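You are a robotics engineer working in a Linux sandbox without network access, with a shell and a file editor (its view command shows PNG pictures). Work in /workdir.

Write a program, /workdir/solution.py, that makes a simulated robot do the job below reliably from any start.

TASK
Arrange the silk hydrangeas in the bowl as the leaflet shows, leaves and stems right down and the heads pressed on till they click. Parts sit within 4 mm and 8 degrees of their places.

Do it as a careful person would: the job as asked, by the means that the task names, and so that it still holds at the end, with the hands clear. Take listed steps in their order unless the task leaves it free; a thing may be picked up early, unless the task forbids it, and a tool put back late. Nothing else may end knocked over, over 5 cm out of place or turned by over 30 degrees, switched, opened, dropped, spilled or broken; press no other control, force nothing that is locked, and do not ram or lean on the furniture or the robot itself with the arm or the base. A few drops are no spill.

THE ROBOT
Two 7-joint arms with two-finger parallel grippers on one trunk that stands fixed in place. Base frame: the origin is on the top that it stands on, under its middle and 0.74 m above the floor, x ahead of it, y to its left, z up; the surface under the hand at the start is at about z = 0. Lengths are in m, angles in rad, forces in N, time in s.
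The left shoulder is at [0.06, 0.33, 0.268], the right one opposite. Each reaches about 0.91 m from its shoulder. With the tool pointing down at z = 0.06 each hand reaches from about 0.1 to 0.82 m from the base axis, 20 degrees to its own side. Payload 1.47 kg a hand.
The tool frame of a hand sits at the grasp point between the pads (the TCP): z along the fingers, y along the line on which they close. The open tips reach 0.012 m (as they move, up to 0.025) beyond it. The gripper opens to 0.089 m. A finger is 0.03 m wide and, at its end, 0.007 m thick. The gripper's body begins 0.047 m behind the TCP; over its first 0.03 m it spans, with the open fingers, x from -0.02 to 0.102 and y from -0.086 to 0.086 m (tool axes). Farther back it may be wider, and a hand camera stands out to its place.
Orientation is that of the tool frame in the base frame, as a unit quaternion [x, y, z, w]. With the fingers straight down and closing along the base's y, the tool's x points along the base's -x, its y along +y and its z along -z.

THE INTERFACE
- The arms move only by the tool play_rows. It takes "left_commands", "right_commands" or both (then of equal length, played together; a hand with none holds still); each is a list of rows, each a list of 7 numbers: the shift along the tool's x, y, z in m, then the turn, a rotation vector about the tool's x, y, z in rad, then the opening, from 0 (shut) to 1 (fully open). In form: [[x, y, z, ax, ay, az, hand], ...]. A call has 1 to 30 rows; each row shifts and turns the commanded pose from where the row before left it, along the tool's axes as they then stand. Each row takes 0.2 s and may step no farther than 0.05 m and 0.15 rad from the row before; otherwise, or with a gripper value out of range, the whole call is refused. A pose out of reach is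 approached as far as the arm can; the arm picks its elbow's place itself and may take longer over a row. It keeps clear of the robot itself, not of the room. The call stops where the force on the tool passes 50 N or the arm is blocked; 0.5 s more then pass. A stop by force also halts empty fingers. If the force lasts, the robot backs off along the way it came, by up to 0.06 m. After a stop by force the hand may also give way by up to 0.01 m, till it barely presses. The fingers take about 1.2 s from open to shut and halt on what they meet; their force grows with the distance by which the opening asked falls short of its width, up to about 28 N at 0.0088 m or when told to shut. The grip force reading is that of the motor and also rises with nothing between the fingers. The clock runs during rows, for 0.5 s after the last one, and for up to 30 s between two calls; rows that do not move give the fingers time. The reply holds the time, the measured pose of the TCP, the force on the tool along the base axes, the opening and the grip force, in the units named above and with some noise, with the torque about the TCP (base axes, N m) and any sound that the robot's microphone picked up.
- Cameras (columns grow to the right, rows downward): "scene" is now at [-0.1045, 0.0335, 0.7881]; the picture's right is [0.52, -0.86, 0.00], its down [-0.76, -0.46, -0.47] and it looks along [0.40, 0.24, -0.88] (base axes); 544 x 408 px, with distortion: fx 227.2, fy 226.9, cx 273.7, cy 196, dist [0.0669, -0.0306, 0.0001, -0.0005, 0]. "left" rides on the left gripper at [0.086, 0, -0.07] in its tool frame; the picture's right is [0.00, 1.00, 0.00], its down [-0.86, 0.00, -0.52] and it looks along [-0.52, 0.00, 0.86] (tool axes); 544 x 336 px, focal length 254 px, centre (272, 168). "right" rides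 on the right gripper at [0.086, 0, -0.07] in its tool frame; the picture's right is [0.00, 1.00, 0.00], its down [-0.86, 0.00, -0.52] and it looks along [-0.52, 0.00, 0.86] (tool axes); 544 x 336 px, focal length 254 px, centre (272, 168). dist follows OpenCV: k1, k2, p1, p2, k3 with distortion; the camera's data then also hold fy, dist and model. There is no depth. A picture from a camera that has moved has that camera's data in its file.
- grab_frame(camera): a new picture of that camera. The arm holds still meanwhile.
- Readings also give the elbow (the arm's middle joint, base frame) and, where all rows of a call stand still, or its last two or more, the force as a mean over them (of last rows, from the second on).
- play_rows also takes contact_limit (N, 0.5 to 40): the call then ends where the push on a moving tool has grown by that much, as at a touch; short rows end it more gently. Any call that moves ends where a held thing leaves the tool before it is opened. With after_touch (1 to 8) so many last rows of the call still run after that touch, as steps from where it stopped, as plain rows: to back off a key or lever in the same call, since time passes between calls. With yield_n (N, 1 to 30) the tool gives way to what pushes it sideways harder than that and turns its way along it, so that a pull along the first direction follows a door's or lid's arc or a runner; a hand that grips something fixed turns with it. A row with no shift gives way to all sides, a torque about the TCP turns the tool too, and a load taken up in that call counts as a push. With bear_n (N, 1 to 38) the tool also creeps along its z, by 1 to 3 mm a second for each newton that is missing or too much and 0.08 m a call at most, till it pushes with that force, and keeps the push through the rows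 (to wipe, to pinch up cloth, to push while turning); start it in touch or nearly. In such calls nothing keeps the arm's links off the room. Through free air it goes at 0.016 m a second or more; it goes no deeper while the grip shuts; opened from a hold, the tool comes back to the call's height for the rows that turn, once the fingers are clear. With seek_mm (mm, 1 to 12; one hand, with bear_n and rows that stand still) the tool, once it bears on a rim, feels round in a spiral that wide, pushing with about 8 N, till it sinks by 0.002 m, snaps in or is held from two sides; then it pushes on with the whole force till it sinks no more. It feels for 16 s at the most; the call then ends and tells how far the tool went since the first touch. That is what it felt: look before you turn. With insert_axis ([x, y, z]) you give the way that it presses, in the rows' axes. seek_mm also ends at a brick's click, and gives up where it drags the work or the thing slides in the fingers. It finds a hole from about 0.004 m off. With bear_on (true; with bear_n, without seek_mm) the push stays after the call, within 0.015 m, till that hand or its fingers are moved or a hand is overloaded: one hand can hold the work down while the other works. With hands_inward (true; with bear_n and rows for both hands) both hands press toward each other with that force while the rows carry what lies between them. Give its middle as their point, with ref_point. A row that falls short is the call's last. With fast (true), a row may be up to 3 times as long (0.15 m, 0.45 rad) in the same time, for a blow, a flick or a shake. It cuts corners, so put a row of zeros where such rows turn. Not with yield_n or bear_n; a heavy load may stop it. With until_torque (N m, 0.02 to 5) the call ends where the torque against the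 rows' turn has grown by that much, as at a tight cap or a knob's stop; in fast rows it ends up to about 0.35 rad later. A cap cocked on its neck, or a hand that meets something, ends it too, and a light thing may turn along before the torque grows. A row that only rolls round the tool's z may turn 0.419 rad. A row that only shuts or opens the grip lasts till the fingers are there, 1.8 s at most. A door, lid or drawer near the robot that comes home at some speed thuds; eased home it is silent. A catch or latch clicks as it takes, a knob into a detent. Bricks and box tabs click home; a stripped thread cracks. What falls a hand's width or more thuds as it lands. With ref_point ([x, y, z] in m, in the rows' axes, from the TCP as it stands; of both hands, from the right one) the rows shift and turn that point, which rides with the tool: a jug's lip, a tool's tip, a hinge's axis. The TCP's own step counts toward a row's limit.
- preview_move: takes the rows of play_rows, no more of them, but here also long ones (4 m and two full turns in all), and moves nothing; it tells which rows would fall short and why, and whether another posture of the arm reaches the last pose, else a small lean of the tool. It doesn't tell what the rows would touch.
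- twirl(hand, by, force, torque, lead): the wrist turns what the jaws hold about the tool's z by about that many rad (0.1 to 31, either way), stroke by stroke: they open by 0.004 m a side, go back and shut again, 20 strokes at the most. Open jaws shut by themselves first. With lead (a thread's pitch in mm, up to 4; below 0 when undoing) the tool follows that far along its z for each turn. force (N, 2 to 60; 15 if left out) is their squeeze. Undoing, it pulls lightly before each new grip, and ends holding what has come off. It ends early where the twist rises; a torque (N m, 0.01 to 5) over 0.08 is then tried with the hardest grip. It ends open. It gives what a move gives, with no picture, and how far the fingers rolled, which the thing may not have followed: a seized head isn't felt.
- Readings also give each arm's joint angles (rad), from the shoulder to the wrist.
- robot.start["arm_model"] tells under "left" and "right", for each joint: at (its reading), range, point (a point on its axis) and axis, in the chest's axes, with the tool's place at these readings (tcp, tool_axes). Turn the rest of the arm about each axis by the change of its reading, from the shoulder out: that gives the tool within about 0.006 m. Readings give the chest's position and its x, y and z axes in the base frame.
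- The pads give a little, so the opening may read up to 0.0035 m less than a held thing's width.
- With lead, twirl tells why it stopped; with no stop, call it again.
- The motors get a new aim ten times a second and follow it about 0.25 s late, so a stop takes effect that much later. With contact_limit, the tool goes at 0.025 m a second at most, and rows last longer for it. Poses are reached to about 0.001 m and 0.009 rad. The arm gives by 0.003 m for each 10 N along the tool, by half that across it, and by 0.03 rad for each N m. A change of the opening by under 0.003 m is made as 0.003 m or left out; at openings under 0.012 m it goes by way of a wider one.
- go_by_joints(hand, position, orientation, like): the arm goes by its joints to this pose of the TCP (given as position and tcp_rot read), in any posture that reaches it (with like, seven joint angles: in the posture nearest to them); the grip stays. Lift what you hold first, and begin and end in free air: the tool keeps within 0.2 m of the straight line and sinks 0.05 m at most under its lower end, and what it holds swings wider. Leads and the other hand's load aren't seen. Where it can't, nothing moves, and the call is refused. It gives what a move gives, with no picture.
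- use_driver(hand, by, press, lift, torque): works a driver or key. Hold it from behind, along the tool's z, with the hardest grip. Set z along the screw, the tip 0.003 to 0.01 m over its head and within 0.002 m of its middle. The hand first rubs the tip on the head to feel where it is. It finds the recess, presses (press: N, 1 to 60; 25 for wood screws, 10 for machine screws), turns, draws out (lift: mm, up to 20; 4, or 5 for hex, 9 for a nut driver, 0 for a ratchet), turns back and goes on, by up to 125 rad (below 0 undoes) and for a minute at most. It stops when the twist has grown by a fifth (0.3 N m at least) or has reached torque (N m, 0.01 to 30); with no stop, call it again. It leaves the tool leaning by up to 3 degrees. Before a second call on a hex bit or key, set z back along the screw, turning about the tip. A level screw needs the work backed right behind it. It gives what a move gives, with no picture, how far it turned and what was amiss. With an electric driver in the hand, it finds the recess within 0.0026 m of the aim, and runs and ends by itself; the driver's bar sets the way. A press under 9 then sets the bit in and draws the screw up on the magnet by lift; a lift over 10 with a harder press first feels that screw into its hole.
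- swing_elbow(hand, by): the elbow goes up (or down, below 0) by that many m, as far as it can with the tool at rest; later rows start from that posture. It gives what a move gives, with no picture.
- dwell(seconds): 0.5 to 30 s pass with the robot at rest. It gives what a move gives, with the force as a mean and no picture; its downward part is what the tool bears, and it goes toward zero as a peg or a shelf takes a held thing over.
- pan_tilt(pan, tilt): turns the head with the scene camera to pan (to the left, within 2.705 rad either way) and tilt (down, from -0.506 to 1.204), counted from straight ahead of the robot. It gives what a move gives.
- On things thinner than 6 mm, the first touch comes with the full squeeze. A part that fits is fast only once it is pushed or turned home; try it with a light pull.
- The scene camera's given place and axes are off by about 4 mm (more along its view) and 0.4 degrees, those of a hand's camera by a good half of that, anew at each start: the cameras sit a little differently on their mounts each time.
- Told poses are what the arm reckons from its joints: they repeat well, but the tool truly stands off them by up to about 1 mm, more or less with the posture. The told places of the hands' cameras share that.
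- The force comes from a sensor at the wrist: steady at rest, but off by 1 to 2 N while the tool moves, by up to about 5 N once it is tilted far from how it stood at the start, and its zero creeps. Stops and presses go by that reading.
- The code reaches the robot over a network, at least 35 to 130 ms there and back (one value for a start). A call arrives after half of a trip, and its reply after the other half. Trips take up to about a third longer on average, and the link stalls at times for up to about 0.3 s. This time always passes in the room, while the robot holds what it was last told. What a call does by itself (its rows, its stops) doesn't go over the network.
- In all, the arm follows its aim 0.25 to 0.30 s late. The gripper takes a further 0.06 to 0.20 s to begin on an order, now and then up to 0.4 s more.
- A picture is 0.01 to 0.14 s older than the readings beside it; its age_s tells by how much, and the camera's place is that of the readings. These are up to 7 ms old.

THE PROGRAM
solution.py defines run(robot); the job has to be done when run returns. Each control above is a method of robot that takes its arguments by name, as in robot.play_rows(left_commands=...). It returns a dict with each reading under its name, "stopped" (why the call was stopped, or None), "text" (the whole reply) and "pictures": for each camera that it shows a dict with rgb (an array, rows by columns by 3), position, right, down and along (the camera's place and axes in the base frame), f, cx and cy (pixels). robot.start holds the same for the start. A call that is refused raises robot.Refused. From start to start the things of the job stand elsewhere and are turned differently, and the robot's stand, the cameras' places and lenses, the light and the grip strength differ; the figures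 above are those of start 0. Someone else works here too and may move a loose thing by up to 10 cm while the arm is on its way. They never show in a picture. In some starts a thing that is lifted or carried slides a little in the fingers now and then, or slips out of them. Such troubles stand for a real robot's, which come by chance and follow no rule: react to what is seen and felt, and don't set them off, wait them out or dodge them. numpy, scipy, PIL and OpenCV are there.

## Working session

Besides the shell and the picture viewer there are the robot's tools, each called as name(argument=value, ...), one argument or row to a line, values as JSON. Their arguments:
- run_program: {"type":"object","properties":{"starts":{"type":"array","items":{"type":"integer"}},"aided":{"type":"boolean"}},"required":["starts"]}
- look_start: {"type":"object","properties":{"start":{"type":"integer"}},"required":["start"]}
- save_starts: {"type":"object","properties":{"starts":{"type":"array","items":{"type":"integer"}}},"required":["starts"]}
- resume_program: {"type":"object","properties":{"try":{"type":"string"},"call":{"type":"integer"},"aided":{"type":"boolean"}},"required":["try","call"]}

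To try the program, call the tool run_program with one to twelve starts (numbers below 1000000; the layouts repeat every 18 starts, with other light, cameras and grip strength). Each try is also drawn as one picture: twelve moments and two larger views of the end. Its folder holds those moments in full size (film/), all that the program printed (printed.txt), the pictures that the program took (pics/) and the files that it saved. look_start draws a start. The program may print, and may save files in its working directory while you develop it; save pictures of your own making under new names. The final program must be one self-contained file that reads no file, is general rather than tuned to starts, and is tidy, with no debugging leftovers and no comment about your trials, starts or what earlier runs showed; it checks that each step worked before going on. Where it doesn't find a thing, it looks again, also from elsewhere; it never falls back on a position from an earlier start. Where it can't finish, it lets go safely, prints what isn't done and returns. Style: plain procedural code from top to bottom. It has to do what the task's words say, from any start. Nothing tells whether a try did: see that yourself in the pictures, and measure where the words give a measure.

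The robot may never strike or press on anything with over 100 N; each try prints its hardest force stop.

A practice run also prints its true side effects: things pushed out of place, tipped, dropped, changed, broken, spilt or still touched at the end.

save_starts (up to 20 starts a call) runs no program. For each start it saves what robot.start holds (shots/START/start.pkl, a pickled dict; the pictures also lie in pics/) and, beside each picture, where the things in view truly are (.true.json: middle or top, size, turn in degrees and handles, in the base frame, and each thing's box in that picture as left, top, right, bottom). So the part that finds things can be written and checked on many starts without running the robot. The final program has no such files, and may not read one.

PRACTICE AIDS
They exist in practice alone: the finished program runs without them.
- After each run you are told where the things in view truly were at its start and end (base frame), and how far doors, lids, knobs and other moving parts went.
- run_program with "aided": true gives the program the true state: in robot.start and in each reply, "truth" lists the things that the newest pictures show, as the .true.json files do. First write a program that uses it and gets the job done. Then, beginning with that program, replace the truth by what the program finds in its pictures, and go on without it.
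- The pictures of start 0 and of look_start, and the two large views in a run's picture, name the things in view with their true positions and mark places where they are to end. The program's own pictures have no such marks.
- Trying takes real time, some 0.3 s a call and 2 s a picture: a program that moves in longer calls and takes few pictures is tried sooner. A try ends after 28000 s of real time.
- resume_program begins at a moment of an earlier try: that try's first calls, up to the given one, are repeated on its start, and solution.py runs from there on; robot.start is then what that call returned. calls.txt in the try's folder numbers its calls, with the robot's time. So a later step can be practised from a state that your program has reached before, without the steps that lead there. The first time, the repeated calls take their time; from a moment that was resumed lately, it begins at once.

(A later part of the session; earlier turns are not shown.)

```bash
cd /workdir; cat src/g_table.py src/h_handling.py src/i_job.py; cat dev/trace.py dev/base.py
```

```text
# ---------------------------------------------------------------- what is where

table = Record()  # the bowl's pose, its seats, the loose parts known, and where picks failed or parts were lost


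def leaflet_stages():
    """The seats in the leaflet's order: what goes there, its pose in the bowl, and how deep it goes in."""
    def seats(shape, places, height, depth):
        return [Record(shape=shape, place=place @ shift(z=height * MM), depth=depth * MM, part=None) for place in places]

    far, far_left, near_left, nearest, near_right, far_right = HOLES[1:]
    return [seats(LEAF, [SLOTS[index] for index in (2, 3, 1, 4, 0, 5)], -20, 20),
            seats(LONG_STEM, HOLES[:1], -27.5, 27.5),
            seats(SHORT_STEM, HOLES[1:], -27.5, 27.5),
            seats(WHITE_HEAD, [nearest, far_left, far_right], 29.5, 12),
            seats(BLUE_HEAD, [far, near_left, near_right], 29.5, 12),
            seats(PINK_HEAD, HOLES[:1], 65.5, 12)]


def seated_parts():
    return [seat.part for seat in table.seats if seat.part]


def obstacles(but=None):
    """Points on the bowl and on all parts that stand somewhere."""
    bowl = [ring(60, radius, 0) for radius in (20, 40, 55, 70)] + [ring(90, 86, z) for z in (3, -10, -25)] + [ring(60, 70, -45)]
    return np.vstack([apply(table.bowl, np.vstack(bowl))] + [surface(part) for part in table.loose + seated_parts() if part is not but])


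def look_round(hand, centre, distance, bearings):
    """Pictures of centre from several sides; the bearings count from the way that the arm points."""
    if width(hand) < FULL_OPENING - 3 * MM:
        set_opening(hand, FULL_OPENING)
    azimuth = heading(centre - np.array(rig.model[hand]['point'][0]))
    poses = [raised(hand, viewpoint(centre, distance, azimuth + bearing, 58)) for bearing in bearings]
    stops = [(solve_arm(hand, pose), pose) for pose in poses]
    stops = sorted(((angles[6], pose) for angles, pose in stops if angles is not None), key=lambda stop: stop[0],
                   reverse=rig.reply[hand + '_joint angles'][6] > 0)
    views = []
    for _, pose in stops:
        travel(hand, pose, room=0.26)
        views.append(look(hand))
    return views


def find_bowl():
    """Find the empty bowl and use it to learn how the hands' cameras sit."""
    for y in (0.2, 0.45, -0.2):
        hand = 'left' if y > 0.3 else 'right'
        bowl, match = find_foam(look_round(hand, np.array([0.35, y, 0.05]), 0.4, [290]))
        if match < 0.5:
            continue
        right = look_round('right', bowl[:3, 3], 0.23, (270, 180, 90))
        left = look_round('left', bowl[:3, 3], 0.23, (300, 200, 100))
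        bowl, match = find_foam(right + left)
        if match < 0.6 or len(right) < 2 or len(left) < 2:
            continue
        balance_colours(right[0], bowl)
        balance_colours(left[0], bowl)
        table.bowl, support = calibrate(right + left, turn_to_holes(right + left, bowl))
        if support > 0.6:
            return
    raise Trouble('the bowl was not found')


def survey(centre):
    """Look at a stretch of the table from all sides and list anew the loose parts that lie there."""
    hand = 'right' if centre[1] < 0.15 else 'left'
    views = look_round(hand, np.r_[centre[:2], 0.04], 0.31, (45, 135, 225, 315))
    if len(views) < 2:
        return
    table.loose = [part for part in table.loose
                   if abs(apply(part.pose, part.shape.middle) - centre)[:2].max() > SURVEY_RADIUS - 0.04]
    for shape in (LEAF, LONG_STEM, SHORT_STEM, PINK_HEAD, BLUE_HEAD, WHITE_HEAD):
        missing = sum(seat.shape is shape and not seat.part for seat in table.seats) - len(loose(shape))
        if missing > 0:
            table.loose += find_parts(views, shape, missing, table.loose + seated_parts(), table.bowl, centre)


def loose(shape):
    return [part for part in table.loose if part.shape is shape]


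def search(shape):
    """Survey the table, the likeliest stretches first, until a loose part of this shape is known."""
    offsets = [(0.06, -0.32), (0.04, 0.3), (0.03, 0), (0.15, -0.4), (-0.08, -0.3), (0.15, 0.1), (-0.08, 0.4), (0.15, 0.45), (0.05, -0.6)]
    if shape.kind == 'head':
        offsets[:2] = offsets[1::-1]
    places = table.lost_at[::-1] + [table.bowl[:3, 3] + (x, y, 0) for x, y in offsets]
    table.lost_at = []
    for centre in places:
        survey(centre)
        if loose(shape):
            return
    raise GiveUp(f'no loose {shape.name} was found')


# ---------------------------------------------------------------- handling one part

def holder():
    return next((hand for hand in OTHER if rig.load[hand]), None)


def square_up(part):
    """Spin a round part's frame about its axis until x points ahead or, where it lies, up."""
    if part.shape.kind != 'leaf':
        way = (0, 0, 1) if 45 < lean(part.pose) < 135 else (1, 0, 0)
        part.pose = part.pose @ turn('z', heading(part.pose[:3, :3].T @ way))


def pick_pose(part, grasp, skew):
    """The tool's pose for a grasp; with a skew, the closing fingers turn the part into line."""
    return part.pose @ grasp.hold @ grasp.pinch @ turn('x', skew) @ inverse(grasp.pinch)


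def choose_pick(shape):
    """The easiest way to pick up one of the loose parts of this shape, or None."""
    options = []
    for part in loose(shape):
        square_up(part)
        for grasp, skew in product(GRASPS[shape.name], (0, -10, 10, -20, 20) if shape is LEAF else (0,)):
            pose = pick_pose(part, grasp, skew)
            tilt = lean(pose, (0, 0, -1))
            if tilt < 50:
                cost = grasp.cost + tilt / 20 + abs(skew) / 15 + angle_between(pose[:3, 0], (1, 0, 0)) / 180 - pose[1, 3] / 4
                cost += 2 * sum(near(pose, failed, 15 * MM, 15) for failed in table.failed_picks)
                routes = [('left', 0)] if grasp.final else [('right', 2.5), ('left', 6)]
                options += [(cost + detour, Record(hand=hand, part=part, grasp=grasp, skew=skew)) for hand, detour in routes]
    best, least = None, np.inf
    for cost, option in sorted(options, key=lambda pair: pair[0]):
        if cost >= least:
            break
        hand, part, grasp = option.hand, option.part, option.grasp
        pose, points = pick_pose(part, grasp, option.skew), obstacles(but=part)
        room = min(clearance(pose @ shift(z=-back), grasp.opening, points) for back in (0, 0.03, 0.06, 0.1))
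        height = hand_points(pose, grasp.opening)[:, 2].min() - max(0, surface(part)[:, 2].min())
        cost += max(0, 6 - room / MM) / 3 + max(0, 25 - height / MM) / 15
        if cost < least and room > -2 * MM and height > -2 * MM and (hand == 'left' or leaves_room(shape, grasp)):
            if all(solve_arm(hand, way) is not None for way in (pose, raised(hand, pose @ shift(z=-0.15)))):
                best, least = option, cost
    return best


def forget(part, place):
    table.loose = [other for other in table.loose if other is not part]
    table.lost_at.append(place)


def close_on(hand, grasp):
    """Shut the fingers. Returns whether they hold something of the grasp's width."""
    set_opening(hand, 0)
    return -4 * MM < width(hand) - grasp.width < 3.5 * MM


def pick_up(shape):
    if not loose(shape):
        search(shape)
    option = choose_pick(shape)
    if option is None:
        forget(loose(shape)[0], apply(loose(shape)[0].pose, shape.middle))
        raise Trouble(f'there is no way to take the {shape.name}')
    hand, part, grasp = option.hand, option.part, option.grasp
    place = apply(part.pose, shape.middle)
    rig.opening[hand] = grasp.opening
    travel(hand, pick_pose(part, grasp, option.skew) @ shift(z=-0.15))
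    view = look(hand)
    seen, support = refit(shape, part.pose, [view], 3, 3)
    if support < 0.35 or np.linalg.norm(apply(seen, shape.middle) - place) > 4 * MM:
        forget(part, place)
        raise Trouble(f'the {shape.name} is no longer where it was')
    part.pose = refit(shape, part.pose, part.views + [view], 3, 3)[0]
    square_up(part)
    target = pick_pose(part, grasp, option.skew)
    if play(hand, [target @ shift(z=-0.035)]) and not play(hand, [target], contact_limit=5):
        play(hand, [tool(hand) @ shift(z=-1 * MM)])
    if not (near(tool(hand), target, 5 * MM, 3) and close_on(hand, grasp)):
        table.failed_picks.append(target)
        forget(part, place)
        release(hand, grasp.opening)
        raise Trouble(f'the {shape.name} was not gripped')
    table.loose = [other for other in table.loose if other is not part]
    rig.load[hand], part.grasp, part.hold = part, grasp, grasp.hold
    draw_back(hand, (8, 18, 32))


def draw_back(hand, steps):
    """Back away along the fingers, by these distances in mm, and rise."""
    path = [rig.aim[hand] @ shift(z=-back * MM) for back in steps]
    play(hand, path + [raised(hand, path[-1])])


def release(hand, opening):
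    rig.load[hand] = None
    set_opening(hand, opening)
    draw_back(hand, (15, 50))


def check_load(hand):
    """Notice if the part has slipped out of the fingers."""
    part = rig.load[hand]
    if part and width(hand) < part.grasp.width - 5 * MM:
        drop(hand)


def drop(hand):
    part, rig.load[hand] = rig.load[hand], None
    table.lost_at.append(tool(hand)[:3, 3])
    raise Trouble(f'the {part.shape.name} slipped out of the {hand} hand')


def tie_to_finger(view, hand):
    """Correct a view of the other hand by where it shows that hand's nearer finger."""
    pose, edges = rig.lens[hand].offset @ tool(hand), finger_edges(width(hand))
    nearer = edges[edges[:, 0, 1] * apply(inverse(pose), camera(view)[:3, 3])[1] > 0]
    seen, support = fit([('dark', nearer)], pose, [view], (1.5, 0.1, 1.5, 0.1, 0.3, 0.1), reaches=(4, 2, 2))
    if support > 0.3:
        view.tool = pose @ inverse(seen) @ view.tool


def fit_hold(hand, views, pivots=(0,)):
    """The tool's pose in the frame of the part that it holds, which may have slid or pivoted; and the support."""
    part, pose = rig.load[hand], rig.lens[hand].offset @ tool(hand)
    pinch, results = pose @ part.grasp.pinch, []
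    for pivot in pivots:
        guess = pinch @ turn('y', pivot) @ inverse(pinch) @ pose @ inverse(part.hold)
        seen, support = fit(part.shape.pieces, guess, views, (3, 0.4, 3, 1.5, 5, 1.5), pinch, (10, 6, 3, 2, 2))
        results.append((support - abs(pivot) / 600, inverse(seen) @ pose))
    support, hold = max(results, key=lambda result: result[0])
    return hold, support


def inspect(hand):
    """Show the held part to the other hand's camera and measure how it sits between the fingers."""
    part, other = rig.load[hand], OTHER[hand]
    station = np.array([table.bowl[0, 3] + 0.05, min(np.floor(tool(hand)[1, 3] / 0.05) * 0.05, 0.2), 0.3])
    for bearing in (0, 35, -35):
        travel(hand, frame(station + (0, 0, 0.04)) @ turn('z', 180 + bearing) @ DOWN)
        check_load(hand)
        if width(other) < 0.06:
            set_opening(other, FULL_OPENING)
        travel(other, viewpoint(station, 0.2, 90 * SIDE[hand], 8), room=-1)
        side, part.own_view = look(other), look(hand)
        tie_to_finger(side, hand)
        hold, support = fit_hold(hand, [side, part.own_view], range(-70, 71, 10))
        if support > 0.4:
            part.hold = hold
            part.own_hold, part.own_support = fit_hold(hand, [part.own_view])
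            return
    if width(hand) > 3 * MM:
        set_down(hand)
        raise Trouble(f'the {part.shape.name} in the {hand} hand could not be made out')
    drop(hand)


def set_down(hand):
    """Lay what the hand holds on a free spot beside the bowl."""
    spots = [table.bowl[:3, 3] + (x, y, 0) for x in (0.14, -0.03) for y in (-0.2, -0.3, 0.2 * SIDE[hand] ** 2)]
    spot = max(spots, key=lambda spot: np.linalg.norm(obstacles()[:, :2] - spot[:2], axis=1).min())
    travel(hand, frame((*spot[:2], 0.16)) @ turn('z', 180) @ DOWN)
    play(hand, [shift(z=-0.13) @ rig.aim[hand]], contact_limit=4)
    release(hand, FULL_OPENING)
    table.lost_at.append(spot)


def hand_over(giver):
    """Pass the part to the other hand: to the left one in a final grasp, to the right one so as to allow that."""
    part, taker = rig.load[giver], OTHER[giver]
    options = [(hands_apart(part.hold, part.grasp.opening, grasp.hold, grasp.opening), grasp)
               for grasp in GRASPS[part.shape.name] if grasp.final == (taker == 'left')]
    for room, grasp in sorted(options, key=lambda option: option[1].cost - min(option[0] / MM, 15) / 4):
        place = None
        if room > 4 * MM and (grasp.final or leaves_room(part.shape, grasp)):
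            place = meeting_place({giver: part.hold, taker: grasp.hold})
        if place is not None:
            break
    else:
        set_down(giver)
        raise Trouble(f'the {part.shape.name} cannot be passed on as it is held')
    rig.opening[taker] = grasp.opening
    travel(taker, shift(y=0.12 * SIDE[taker]) @ place @ grasp.hold, room=0.3)
    travel(giver, place @ part.hold, room=-1)
    check_load(giver)
    play(taker, [place @ grasp.hold @ shift(z=-0.08)])
    planned = part.hold
    part.hold, support = fit_hold(giver, [look(taker), look(giver)], range(-60, 61, 10))
    target = tool(giver) @ inverse(part.hold) @ grasp.hold
    if support < 0.35 or not near(planned, part.hold, 12 * MM, 12):
        raise Trouble(f'the {part.shape.name} shifted in the {giver} hand')
    if not (play(taker, [target @ shift(z=-0.035)]) and play(taker, [target], contact_limit=5) and close_on(taker, grasp)):
        release(taker, grasp.opening)
        raise Trouble(f'the {taker} hand missed the {part.shape.name}')
    release(giver, part.grasp.opening + 4 * MM)
    rig.load[taker], part.grasp, part.hold = part, grasp, grasp.hold


def choose_goal(seat):
    """The pose in which the part can best be seated as the left hand holds it now, or None."""
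    part, points, options = rig.load['left'], obstacles(), []
    for spin in (0,) if seat.shape is LEAF else range(0, 360, 15):
        goal = table.bowl @ seat.place @ turn('z', spin)
        pose = goal @ part.hold
        room = clearance(pose, part.grasp.opening, points)
        if room > 1 * MM and lean(pose, (0, 0, -1)) < 26:
            options.append((max(0, 8 - room / MM) / 4 + angle_between(pose[:3, 0], tool('left')[:3, 0]) / 180, goal))
    for _, goal in sorted(options, key=lambda option: option[0]):
        if solve_arm('left', goal @ part.hold) is not None:
            return goal
    return None


def sink(target, force):
    """Lower the left hand until it meets that force. Returns how far above target it stands and whether it clicked."""
    play('left', [shift(z=-(2 + 0.3 * force) * MM) @ target], step=4 * MM, contact_limit=force)
    return tool('left')[2, 3] - target[2, 3], 'heard: snap' in rig.reply['text']


def put_in(seat, goal):
    part = rig.load['left']
    target = goal @ part.hold
    hover = shift(z=seat.depth + 7 * MM) @ target
    travel('left', shift(z=15 * MM) @ hover)
    check_load('left')
    view = look('left')
    hold, support = fit_hold('left', [view])
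    if support < 0.6 * part.own_support or not near(inverse(hold), inverse(part.own_hold), 1.5 * MM, 3):
        raise Trouble(f'the {part.shape.name} shifted in the fingers')
    for _ in range(3):
        play('left', [hover])
        if np.linalg.norm((tool('left') - hover)[:2, 3]) < 0.7 * MM:
            break
        rig.aim['left'] = tool('left')
    high, clicked = sink(target, 7)
    if seat.shape.kind == 'head':
        for force in (20, 32):
            if high < 7 * MM and not clicked:
                high, clicked = sink(target, force)
    check_load('left')
    if not clicked and abs(high) > 2.2 * MM:
        play('left', [shift(z=rise * MM) @ rig.aim['left'] for rise in (8, 18, 35)])
        raise Trouble(f'the {part.shape.name} stopped {high / MM:.0f} mm above its seat')
    release('left', part.grasp.opening)
    seat.part, part.pose = part, goal
    refit(part.shape, goal, [look('left')], 1.5, 3)


# ---------------------------------------------------------------- the job

def fill(seat):
    """Get a part into this seat, going on from wherever the last attempt ended."""
    for _ in range(12):
        try:
            if not holder():
                pick_up(seat.shape)
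            inspect(holder())
            goal = choose_goal(seat) if holder() == 'left' else None
            if goal is None:
                hand_over(holder())
            else:
                put_in(seat, goal)
                return
        except Trouble as trouble:
            print(f'Trying again: {trouble}.')
    raise GiveUp(f'a {seat.shape.name} could not be seated')


def withdraw():
    """Put down what is still held and take both hands well clear."""
    if holder():
        set_down(holder())
    for hand in OTHER:
        play(hand, [raised(hand, rig.aim[hand])])
        make_way(hand, table.bowl, 0.3)


def run(robot):
    connect(robot)
    stages = leaflet_stages()
    table.seats = sum(stages, [])
    table.bowl, table.loose, table.lost_at, table.failed_picks = shift(0.3), [], [], []
    try:
        find_bowl()
        for stage in stages:
            for seat in stage:
                fill(seat)
            look_round('left', table.bowl[:3, 3], 0.27, (120, 240)) if stage[0].shape.name in ('leaf','short stem','pink head') else 0
    except (Trouble, GiveUp) as reason:
        print(f'Giving up: {reason}.')
    try:
        withdraw()
    except Trouble as trouble:
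        print(f'Could not withdraw: {trouble}.')
    undone = [seat.shape.name for seat in table.seats if not seat.part]
    print('Not in place: ' + ', '.join(undone) + '.' if undone else 'The arrangement is complete.')


# ======== debug tracer (not part of the final program)
import sys as _sys, time as _time, pickle as _pickle, traceback as _tb, builtins as _bi, copy as _copy, os as _os
np.set_printoptions(precision=1, suppress=True, linewidth=220)
_LOG = open('out.txt', 'w', buffering=1); _V = []; _S = Record(truth=[], n=0)
def _log(*a): _LOG.write('%6.1f ' % rig.reply['t'] + ' '.join(str(x) for x in a) + '\n')
def print(*a):
    _log('PRINT', *a); _bi.print(*a)
def _who(d=2): 
    f = _sys._getframe(d)
    while f.f_code.co_name in ('w', '<genexpr>', '<lambda>', '<listcomp>', 'refit'): f = f.f_back
    return f.f_code.co_name
def _d(a, b):
    s = untwist(inverse(a) @ b); return np.r_[s[:3] * 1000, np.degrees(s[3:])]
_CEN = {'leaf': (0.0447, 0, 0.0219), 'long stem': (0, 0, 0.0525), 'short stem': (0, 0, 0.0345)}
def _tr(shape, pose):
    c = apply(pose, _CEN.get(shape.name, (0, 0, 0.025)))
    T = [t for t in _S.truth if 'centre' in t and t['name'] != 'leaflet' and all(w in t['name'] for w in shape.name.split())]
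    if not T: return ''
    t = min(T, key=lambda t: np.linalg.norm(t['centre'] - c))
    return 'ERR %s tilt %.1f/%s' % ((c - t['centre']) * 1000, lean(pose), t.get('tilt')) if np.linalg.norm(t['centre'] - c) < 0.03 else 'no truth'
def _wrap(name, after=None, before=None):
    f = globals()[name]
    def w(*a, **k):
        if before: before(*a, **k)
        r = f(*a, **k)
        if after: after(r, *a, **k)
        return r
    globals()[name] = w
def look(hand):
    r = rig.robot.grab_frame(camera=hand); v = view_of(r['pictures'][hand], hand); _S.truth = r.get('truth') or []
    v.n = _S.n; _S.n += 1
    p = rig.load[holder()] if holder() else None
    _V.append(dict(view=Record(**{k: x for k, x in vars(v).items() if k != 'rgb'}), hand=hand, who=_who(), truth=_S.truth, t=rig.reply['t'],
                   reply={k: x for k, x in rig.reply.items() if k not in ('pictures', 'truth', 'arm_model')}, bowl=table.bowl,
                   load=p and (holder(), p.shape.name, p.hold, p.grasp), loose=[(q.shape.name, q.pose) for q in table.loose],
                   seated=[(s.shape.name, s.place, s.part.pose) for s in table.seats if s.part]))
    _pickle.dump(_V, open('views.pkl', 'wb'))
    return v
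def _extra():
    return [l[:140] for l in rig.reply['text'].split('\n') if not l.startswith(('t:', 'left_', 'right_', 'chest', 'head pan')) and 'joints allow' not in l and 'as much as was asked' not in l]
def _play(r, hand, poses, **k):
    if not r and 'contact_limit' not in k or _extra() or (k.get('contact_limit') and not r and _who(3) != 'sink'):
        _log('  play', _who(3), hand, r, k, _d(poses[-1], tool(hand)), np.array(rig.reply[hand + '_force']), _extra())
_wrap('play', _play)
_wrap('swing', lambda r, hand, t, g: (not r or _extra()) and _log('  swing', hand, r, _d(t, tool(hand)), _extra()))
_wrap('calibrate', lambda r, *a: _log('calibrate', r[0][:3, 3] * 1000, '%.2f' % heading(r[0][:3, 0]), '%.2f' % r[1], rig.lens['right'].offset[:3, 3] * 1000, rig.lens['left'].cast * 100, rig.lens['right'].cast * 100))
_wrap('find_foam', lambda r, v: _log('foam', r[1], r[0] is not None and r[0][:3, 3] * 1000))
_wrap('survey', before=lambda c: _log('survey', c * 1000, 'view', _S.n, 'cpu %.0f' % _time.process_time()))
_wrap('find_parts', lambda r, v, shape, count, *a: r and [_log('   found', shape.name, '%.2f' % p.support, apply(p.pose, shape.middle) * 1000, '%.0f' % lean(p.pose), _tr(shape, p.pose)) for p in r])
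_wrap('choose_pick', lambda r, shape: _log('PICK', shape.name, r and (r.hand, [g is r.grasp for g in GRASPS[shape.name]].index(True), r.skew, (apply(r.part.pose, shape.middle) * 1000).round().tolist(), 'tilt %.0f' % lean(pick_pose(r.part, r.grasp, r.skew), (0, 0, -1)))))
_wrap('refit', lambda r, shape, pose, views, *a: _who(3) != 'find_parts' and _log('   refit', _who(3), 'v%d' % views[-1].n, len(views), '%.2f' % r[1], _d(pose @ frame(shape.middle), r[0] @ frame(shape.middle)), _tr(shape, r[0])))
_wrap('close_on', lambda r, hand, g: _log('   close', hand, r, '%.1f' % (width(hand) * 1000), rig.reply[hand + '_grip_force'], np.array(rig.reply[hand + '_force'])))
def _hold(r, hand, views, *a):
    p = rig.load[hand]
    _log('   hold', _who(3), 'v%d' % views[-1].n, len(views), '%.2f' % r[1], _d(inverse(p.hold), inverse(r[0])), _tr(p.shape, rig.lens[hand].offset @ tool(hand) @ inverse(r[0])))
_wrap('fit_hold', _hold)
def _tie0(view, hand): _S.tool = view.tool
_wrap('tie_to_finger', lambda r, view, hand: _log('   tie', (apply(view.tool @ inverse(_S.tool), tool(hand)[:3, 3]) - tool(hand)[:3, 3]) * 1000), _tie0)
_wrap('sink', lambda r, t, f: _log('   sink', f, 'high %.1f' % (r[0] * 1000), r[1], (tool('left') - t)[:2, 3] * 1000, np.array(rig.reply['left_force']), bool(rig.reply['stopped'])))
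_wrap('hand_over', lambda r, g: _log('  handed over'), lambda g: _log('HANDOVER', g))
_wrap('put_in', before=lambda seat, goal: _log('  put_in', (seat.place[:3, 3] * 1000).round().tolist(), 'yaw %.0f' % heading(-(goal @ rig.load['left'].hold)[:3, 0])))
_wrap('set_down', before=lambda h: _log('SET_DOWN', h))
_run = run
def run(robot):
    try: _run(robot)
    except Exception: print(_tb.format_exc())
    _log('END cpu %.0f' % _time.process_time())
import pickle, sys, time, glob
for f in sorted(glob.glob('/workdir/src/[a-z]_*.py')): exec(compile(open(f).read(), f, 'exec'))
np.set_printoptions(precision=1, suppress=True, linewidth=170)
def stack(ims,cols):
    H=max(i.shape[0] for i in ims); W=max(i.shape[1] for i in ims)
    ims=[cv2.copyMakeBorder(i,0,H-i.shape[0]+3,0,W-i.shape[1]+3,0) for i in ims]
    while len(ims)%cols: ims.append(np.zeros_like(ims[0]))
    return np.vstack([np.hstack(ims[i:i+cols]) for i in range(0,len(ims),cols)])
def draw(view, items, at=None, half=70, scale=3, reach=2, label=''):
    """items: (pieces, pose)"""
    if at is None: M=np.array([[-scale,0,scale*543],[0,-scale,scale*335]],float); size=(int(544*scale),int(336*scale))
    else:
        c=project(view,np.array(at)); M=np.array([[-scale,0,scale*(c[0]+half)],[0,-scale,scale*(c[1]+half)]],float); size=(int(2*half*scale),)*2
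    im=cv2.warpAffine(view.rgb[...,::-1].copy(),M,size,flags=cv2.INTER_CUBIC)
    for pieces,pose in items:
      for colour,edges in pieces:
        pts,out,pix,found=find_edges(view,colour,edges,pose,reach)
        for a,b,f in zip(project(view,apply(pose,pts)),pix,found):
            a=M@np.r_[a,1]; b=M@np.r_[b,1]
            cv2.circle(im,tuple(np.round(a).astype(int)),1 if scale>1.6 else 0,(0,255,255) if f and np.hypot(*(a-b))<1.2*scale else (0,0,255),-1)
    cv2.putText(im,label,(2,14),0,0.5,(255,255,0))
    return im
def old(run):
    L=pickle.load(open(f'/workdir/runs/{run}/log.pkl','rb'))
    connect(Record(start=pickle.load(open('/workdir/shots/0/start.pkl','rb'))))
    L=[l for l in L if l['cam']!='scene']
    for l in L: rig.reply=l['read']; l['view']=view_of(l['pic'],l['cam'])
    V=[l['view'] for l in L if l['tag']=='bowl']
    bowl,m=find_foam(V[:2])
    for v in (V[0],V[-1]): balance_colours(v,bowl)
    bowl=turn_to_holes(V,bowl)
    bowl,s=calibrate(V,bowl)
    return L,bowl,(m,s)
```

run_program(
  starts=[1,2,3,14],
  aided=true,
)

```text
start 1: the program ran to its end; ended at 6 s after 5 calls; force stops 0; side effects: none; picture: runs/010_start1/film.png
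truly, at the start (base frame, m): hydrangea leaf middle [0.373, 0.032, 0.038], turned 180.0 degrees; hydrangea leaf middle [0.373, -0.032, 0.038], turned 180.0 degrees; hydrangea leaf middle [0.373, -0.096, 0.038], turned 180.0 degrees; hydrangea leaf middle [0.261, 0.032, 0.038], turned 180.0 degrees; hydrangea leaf middle [0.261, -0.032, 0.038], turned 180.0 degrees; hydrangea leaf middle [0.261, -0.096, 0.038], turned 180.0 degrees; long stem middle [0.402, 0.098, 0.07], turned -90.0 degrees; short stem middle [0.222, 0.098, 0.052], turned -90.0 degrees; short stem middle [0.252, 0.098, 0.052], turned -90.0 degrees; short stem middle [0.282, 0.098, 0.052], turned -90.0 degrees; short stem middle [0.312, 0.098, 0.052], turned -90.0 degrees; short stem middle [0.342, 0.098, 0.052], turned -90.0 degrees; short stem middle [0.372, 0.098, 0.052], turned -90.0 degrees; pink hydrangea head middle [0.322, 0.583, 0.049], turned -90.0 degrees; blue hydrangea head middle [0.402, 0.583, 0.049], turned -90.0 degrees; white hydrangea head middle [0.322, 0.663, 0.049], turned -90.0 degrees
truly, at the end (base frame, m): hydrangea leaf middle [0.373, 0.032, 0.038], turned 180.0 degrees; hydrangea leaf middle [0.373, -0.032, 0.038], turned 180.0 degrees; hydrangea leaf middle [0.373, -0.096, 0.038], turned 180.0 degrees; hydrangea leaf middle [0.261, 0.032, 0.038], turned 180.0 degrees; hydrangea leaf middle [0.261, -0.032, 0.038], turned 180.0 degrees; hydrangea leaf middle [0.261, -0.096, 0.038], turned 180.0 degrees; long stem middle [0.402, 0.098, 0.07], turned -90.0 degrees; short stem middle [0.222, 0.098, 0.052], turned -90.0 degrees; short stem middle [0.252, 0.098, 0.052], turned -90.0 degrees; short stem middle [0.282, 0.098, 0.052], turned -90.0 degrees; short stem middle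 [0.312, 0.098, 0.052], turned -90.0 degrees; short stem middle [0.342, 0.098, 0.052], turned -90.0 degrees; short stem middle [0.372, 0.098, 0.052], turned -90.0 degrees; pink hydrangea head middle [0.322, 0.583, 0.049], turned -90.0 degrees; blue hydrangea head middle [0.402, 0.583, 0.049], turned -90.0 degrees; white hydrangea head middle [0.322, 0.663, 0.049], turned -90.0 degrees
Giving up: the right hand cannot get there.
Not in place: leaf, leaf, leaf, leaf, leaf, leaf, long stem, short stem, short stem, short stem, short stem, short stem, short stem, white head, white head, white head, blue head, blue head, blue head, pink head.

start 2: the program ran to its end; ended at 7 s after 6 calls; force stops 0; side effects: none; picture: runs/010_start2/film.png
truly, at the start (base frame, m): hydrangea leaf middle [0.373, 0.032, 0.038], turned 180.0 degrees; hydrangea leaf middle [0.373, -0.032, 0.038], turned 180.0 degrees; hydrangea leaf middle [0.373, -0.096, 0.038], turned 180.0 degrees; hydrangea leaf middle [0.261, 0.032, 0.038], turned 180.0 degrees; hydrangea leaf middle [0.261, -0.032, 0.038], turned 180.0 degrees; hydrangea leaf middle [0.261, -0.096, 0.038], turned 180.0 degrees; long stem middle [0.402, 0.098, 0.07], turned -90.0 degrees; short stem middle [0.222, 0.098, 0.052], turned -90.0 degrees; short stem middle [0.252, 0.098, 0.052], turned -90.0 degrees; short stem middle [0.282, 0.098, 0.052], turned -90.0 degrees; short stem middle [0.312, 0.098, 0.052], turned -90.0 degrees; short stem middle [0.342, 0.098, 0.052], turned -90.0 degrees; short stem middle [0.372, 0.098, 0.052], turned -90.0 degrees; pink hydrangea head middle [0.322, 0.583, 0.049], turned -90.0 degrees; white hydrangea head middle [0.242, 0.663, 0.049], turned -90.0 degrees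; blue hydrangea head middle [0.402, 0.583, 0.049], turned -90.0 degrees
truly, at the end (base frame, m): hydrangea leaf middle [0.373, 0.032, 0.038], turned 180.0 degrees; hydrangea leaf middle [0.373, -0.032, 0.038], turned 180.0 degrees; hydrangea leaf middle [0.373, -0.096, 0.038], turned 180.0 degrees; hydrangea leaf middle [0.261, 0.032, 0.038], turned 180.0 degrees; hydrangea leaf middle [0.261, -0.032, 0.038], turned 180.0 degrees; hydrangea leaf middle [0.261, -0.096, 0.038], turned 180.0 degrees; long stem middle [0.402, 0.098, 0.07], turned -90.0 degrees; short stem middle [0.222, 0.098, 0.052], turned -90.0 degrees; short stem middle [0.252, 0.098, 0.052], turned -90.0 degrees; short stem middle [0.282, 0.098, 0.052], turned -90.0 degrees; short stem middle [0.312, 0.098, 0.052], turned -90.0 degrees; short stem middle [0.342, 0.098, 0.052], turned -90.0 degrees; short stem middle [0.372, 0.098, 0.052], turned -90.0 degrees; pink hydrangea head middle [0.322, 0.583, 0.049], turned -90.0 degrees; white hydrangea head middle [0.242, 0.663, 0.049], turned -90.0 degrees; blue hydrangea head middle [0.402, 0.583, 0.049], turned -90.0 degrees
Giving up: the right hand cannot get there.
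Not in place: leaf, leaf, leaf, leaf, leaf, leaf, long stem, short stem, short stem, short stem, short stem, short stem, short stem, white head, white head, white head, blue head, blue head, blue head, pink head.

start 3: the program ran to its end; ended at 6 s after 6 calls; force stops 0; side effects: none; picture: runs/010_start3/film.png
truly, at the start (base frame, m): hydrangea leaf middle [0.373, 0.032, 0.038], turned 180.0 degrees; hydrangea leaf middle [0.373, -0.032, 0.038], turned 180.0 degrees; hydrangea leaf middle [0.373, -0.096, 0.038], turned 180.0 degrees; hydrangea leaf middle [0.261, 0.032, 0.038], turned 180.0 degrees; hydrangea leaf middle [0.261, -0.032, 0.038], turned 180.0 degrees; hydrangea leaf middle [0.261, -0.096, 0.038], turned 180.0 degrees; long stem middle [0.402, 0.098, 0.07], turned -90.0 degrees; short stem middle [0.222, 0.098, 0.052], turned -90.0 degrees; short stem middle [0.252, 0.098, 0.052], turned -90.0 degrees; short stem middle [0.282, 0.098, 0.052], turned -90.0 degrees; short stem middle [0.312, 0.098, 0.052], turned -90.0 degrees; short stem middle [0.342, 0.098, 0.052], turned -90.0 degrees; short stem middle [0.372, 0.098, 0.052], turned -90.0 degrees; pink hydrangea head middle [0.322, 0.583, 0.049], turned -90.0 degrees; white hydrangea head middle [0.242, 0.663, 0.049], turned -90.0 degrees; blue hydrangea head middle [0.402, 0.583, 0.049], turned -90.0 degrees
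truly, at the end (base frame, m): hydrangea leaf middle [0.373, 0.032, 0.038], turned 180.0 degrees; hydrangea leaf middle [0.373, -0.032, 0.038], turned 180.0 degrees; hydrangea leaf middle [0.373, -0.096, 0.038], turned 180.0 degrees; hydrangea leaf middle [0.261, 0.032, 0.038], turned 180.0 degrees; hydrangea leaf middle [0.261, -0.032, 0.038], turned 180.0 degrees; hydrangea leaf middle [0.261, -0.096, 0.038], turned 180.0 degrees; long stem middle [0.402, 0.098, 0.07], turned -90.0 degrees; short stem middle [0.222, 0.098, 0.052], turned -90.0 degrees; short stem middle [0.252, 0.098, 0.052], turned -90.0 degrees; short stem middle [0.282, 0.098, 0.052], turned -90.0 degrees; short stem middle [0.312, 0.098, 0.052], turned -90.0 degrees; short stem middle [0.342, 0.098, 0.052], turned -90.0 degrees; short stem middle [0.372, 0.098, 0.052], turned -90.0 degrees; pink hydrangea head middle [0.322, 0.583, 0.049], turned -90.0 degrees; white hydrangea head middle [0.242, 0.663, 0.049], turned -90.0 degrees; blue hydrangea head middle [0.402, 0.583, 0.049], turned -90.0 degrees
Giving up: the right hand cannot get there.
Not in place: leaf, leaf, leaf, leaf, leaf, leaf, long stem, short stem, short stem, short stem, short stem, short stem, short stem, white head, white head, white head, blue head, blue head, blue head, pink head.

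start 14: the program ran to its end; ended at 6 s after 5 calls; force stops 0; side effects: none; picture: runs/010_start14/film.png
truly, at the start (base frame, m): hydrangea leaf middle [0.373, 0.032, 0.038], turned 180.0 degrees; hydrangea leaf middle [0.373, -0.032, 0.038], turned 180.0 degrees; hydrangea leaf middle [0.373, -0.096, 0.038], turned 180.0 degrees; hydrangea leaf middle [0.261, 0.032, 0.038], turned 180.0 degrees; hydrangea leaf middle [0.261, -0.032, 0.038], turned 180.0 degrees; hydrangea leaf middle [0.261, -0.096, 0.038], turned 180.0 degrees; long stem middle [0.402, 0.098, 0.07], turned -90.0 degrees; short stem middle [0.312, 0.098, 0.052], turned -90.0 degrees; short stem middle [0.372, 0.098, 0.052], turned -90.0 degrees; pink hydrangea head middle [0.322, 0.583, 0.049], turned -90.0 degrees; blue hydrangea head middle [0.402, 0.583, 0.049], turned -90.0 degrees; white hydrangea head middle [0.322, 0.663, 0.049], turned -90.0 degrees; white hydrangea head middle [0.322, 0.503, 0.049], turned -90.0 degrees; leaflet middle [0.632, 0.371, 0.133], turned -90.0 degrees; purple face cloth middle [0.606, -0.021, 0.027], its own corners [[0.63, 0.092, 0.003], [0.665, -0.027, 0.005], [0.569, -0.134, 0.003], [0.666, 0.001, 0.039]], 22% lying open; flower bowl middle [0.297, 0.288, 0.046], turned -90.0 degrees
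truly, at the end (base frame, m): hydrangea leaf middle [0.373, 0.032, 0.038], turned 180.0 degrees; hydrangea leaf middle [0.373, -0.032, 0.038], turned 180.0 degrees; hydrangea leaf middle [0.373, -0.096, 0.038], turned 180.0 degrees; hydrangea leaf middle [0.261, 0.032, 0.038], turned 180.0 degrees; hydrangea leaf middle [0.261, -0.032, 0.038], turned 180.0 degrees; hydrangea leaf middle [0.261, -0.096, 0.038], turned 180.0 degrees; long stem middle [0.402, 0.098, 0.07], turned -90.0 degrees; short stem middle [0.312, 0.098, 0.052], turned -90.0 degrees; pink hydrangea head middle [0.322, 0.583, 0.049], turned -90.0 degrees; blue hydrangea head middle [0.402, 0.583, 0.049], turned -90.0 degrees; white hydrangea head middle [0.322, 0.663, 0.049], turned -90.0 degrees; white hydrangea head middle [0.322, 0.503, 0.049], turned -90.0 degrees; leaflet middle [0.632, 0.371, 0.133], turned -90.0 degrees; blue sleep shorts middle [0.307, -0.344, 0.032], its own corners (two of the hem, then the upper outer ends) [[0.355, -0.384, 0.001], [0.335, -0.274, 0.001], [0.358, -0.257, 0.026], [0.398, -0.387, 0.005]], the middle of its top edge [0.315, -0.259, 0.045], 19% lying open; flower bowl middle [0.297, 0.288, 0.046], turned -90.0 degrees; flower work board middle [0.357, 0.288, 0.019], turned -90.0 degrees
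Giving up: the right hand cannot get there.
Not in place: leaf, leaf, leaf, leaf, leaf, leaf, long stem, short stem, short stem, short stem, short stem, short stem, short stem, white head, white head, white head, blue head, blue head, blue head, pink head.
```

```bash
cd /workdir; cat runs/010_start1/out.txt runs/010_start2/out.txt; cat runs/010_start1/calls.txt | cut -c1-400; ls runs/010_start1 runs/010_start1/pics
```

```text
   1.6   play travel right False {} [-13.5  -8.8  -2.6   0.2   0.1  -0.5] [-0.1  0.1 -0.1] ['right hand out of reach, approached as far as the arm can: row 5 (row 5: the arm would meet the other arm; short by 0.017 m and 0.017 rad)']
   1.6   swing right False [-13.5  -8.8  -2.6   0.2   0.1  -0.5] ['right hand out of reach, approached as far as the arm can: row 5 (row 5: the arm would meet the other arm; short by 0.017 m and 0.017 rad)']
   5.5   swing right False [-236.9 -518.3  -24.7    0.     0.1   -0.7] []
   5.5   swing right False [-236.9 -518.3  -24.7    0.     0.1   -0.7] []
   5.5 PRINT Giving up: the right hand cannot get there.
   5.5 PRINT Not in place: leaf, leaf, leaf, leaf, leaf, leaf, long stem, short stem, short stem, short stem, short stem, short stem, short stem, white head, white head, white head, blue head, blue head, blue head, pink head.
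   5.5 END cpu 0
   1.6   play travel right False {} [-14.8  -9.4   1.4   0.   -0.   -0.4] [ 0.  -0.3 -0.1] ['right hand out of reach, approached as far as the arm can: row 5 (row 5: the arm would meet the other arm; short by 0.018 m and 0.017 rad)']
   1.6   swing right False [-14.8  -9.4   1.4   0.   -0.   -0.4] ['right hand out of reach, approached as far as the arm can: row 5 (row 5: the arm would meet the other arm; short by 0.018 m and 0.017 rad)']
   5.5   play travel right False {} [-2.7  1.6  1.8 -0.1  0.1 -0.1] [ 0.  -0.2  0.5] []
   5.5   swing right False [-237.9 -517.8  -24.    -0.1    0.1   -0.5] []
   7.2   swing right False [-235.5 -520.9  -26.2   -0.1    0.1   -0.5] []
   7.2 PRINT Giving up: the right hand cannot get there.
   7.2 PRINT Not in place: leaf, leaf, leaf, leaf, leaf, leaf, long stem, short stem, short stem, short stem, short stem, short stem, short stem, white head, white head, white head, blue head, blue head, blue head, pink head.
   7.2 END cpu 1
1 1.6 s play_rows
2 5.5 s play_rows
runs/010_start1:
calls.txt
film
film.png
out.txt
pics
printed.txt
solution.py

runs/010_start1/pics:
000_left.json
000_left.png
000_right.json
000_right.png
000_scene.json
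000_scene.png
```

```bash
cd /workdir; ls runs/010_start1/film
```

```text
00_0s.png
01_0s.png
02_0s.png
03_6s.png
04_6s.png
05_6s.png
06_6s.png
07_6s.png
08_6s.png
09_6s.png
10_6s.png
11_6s.png
```

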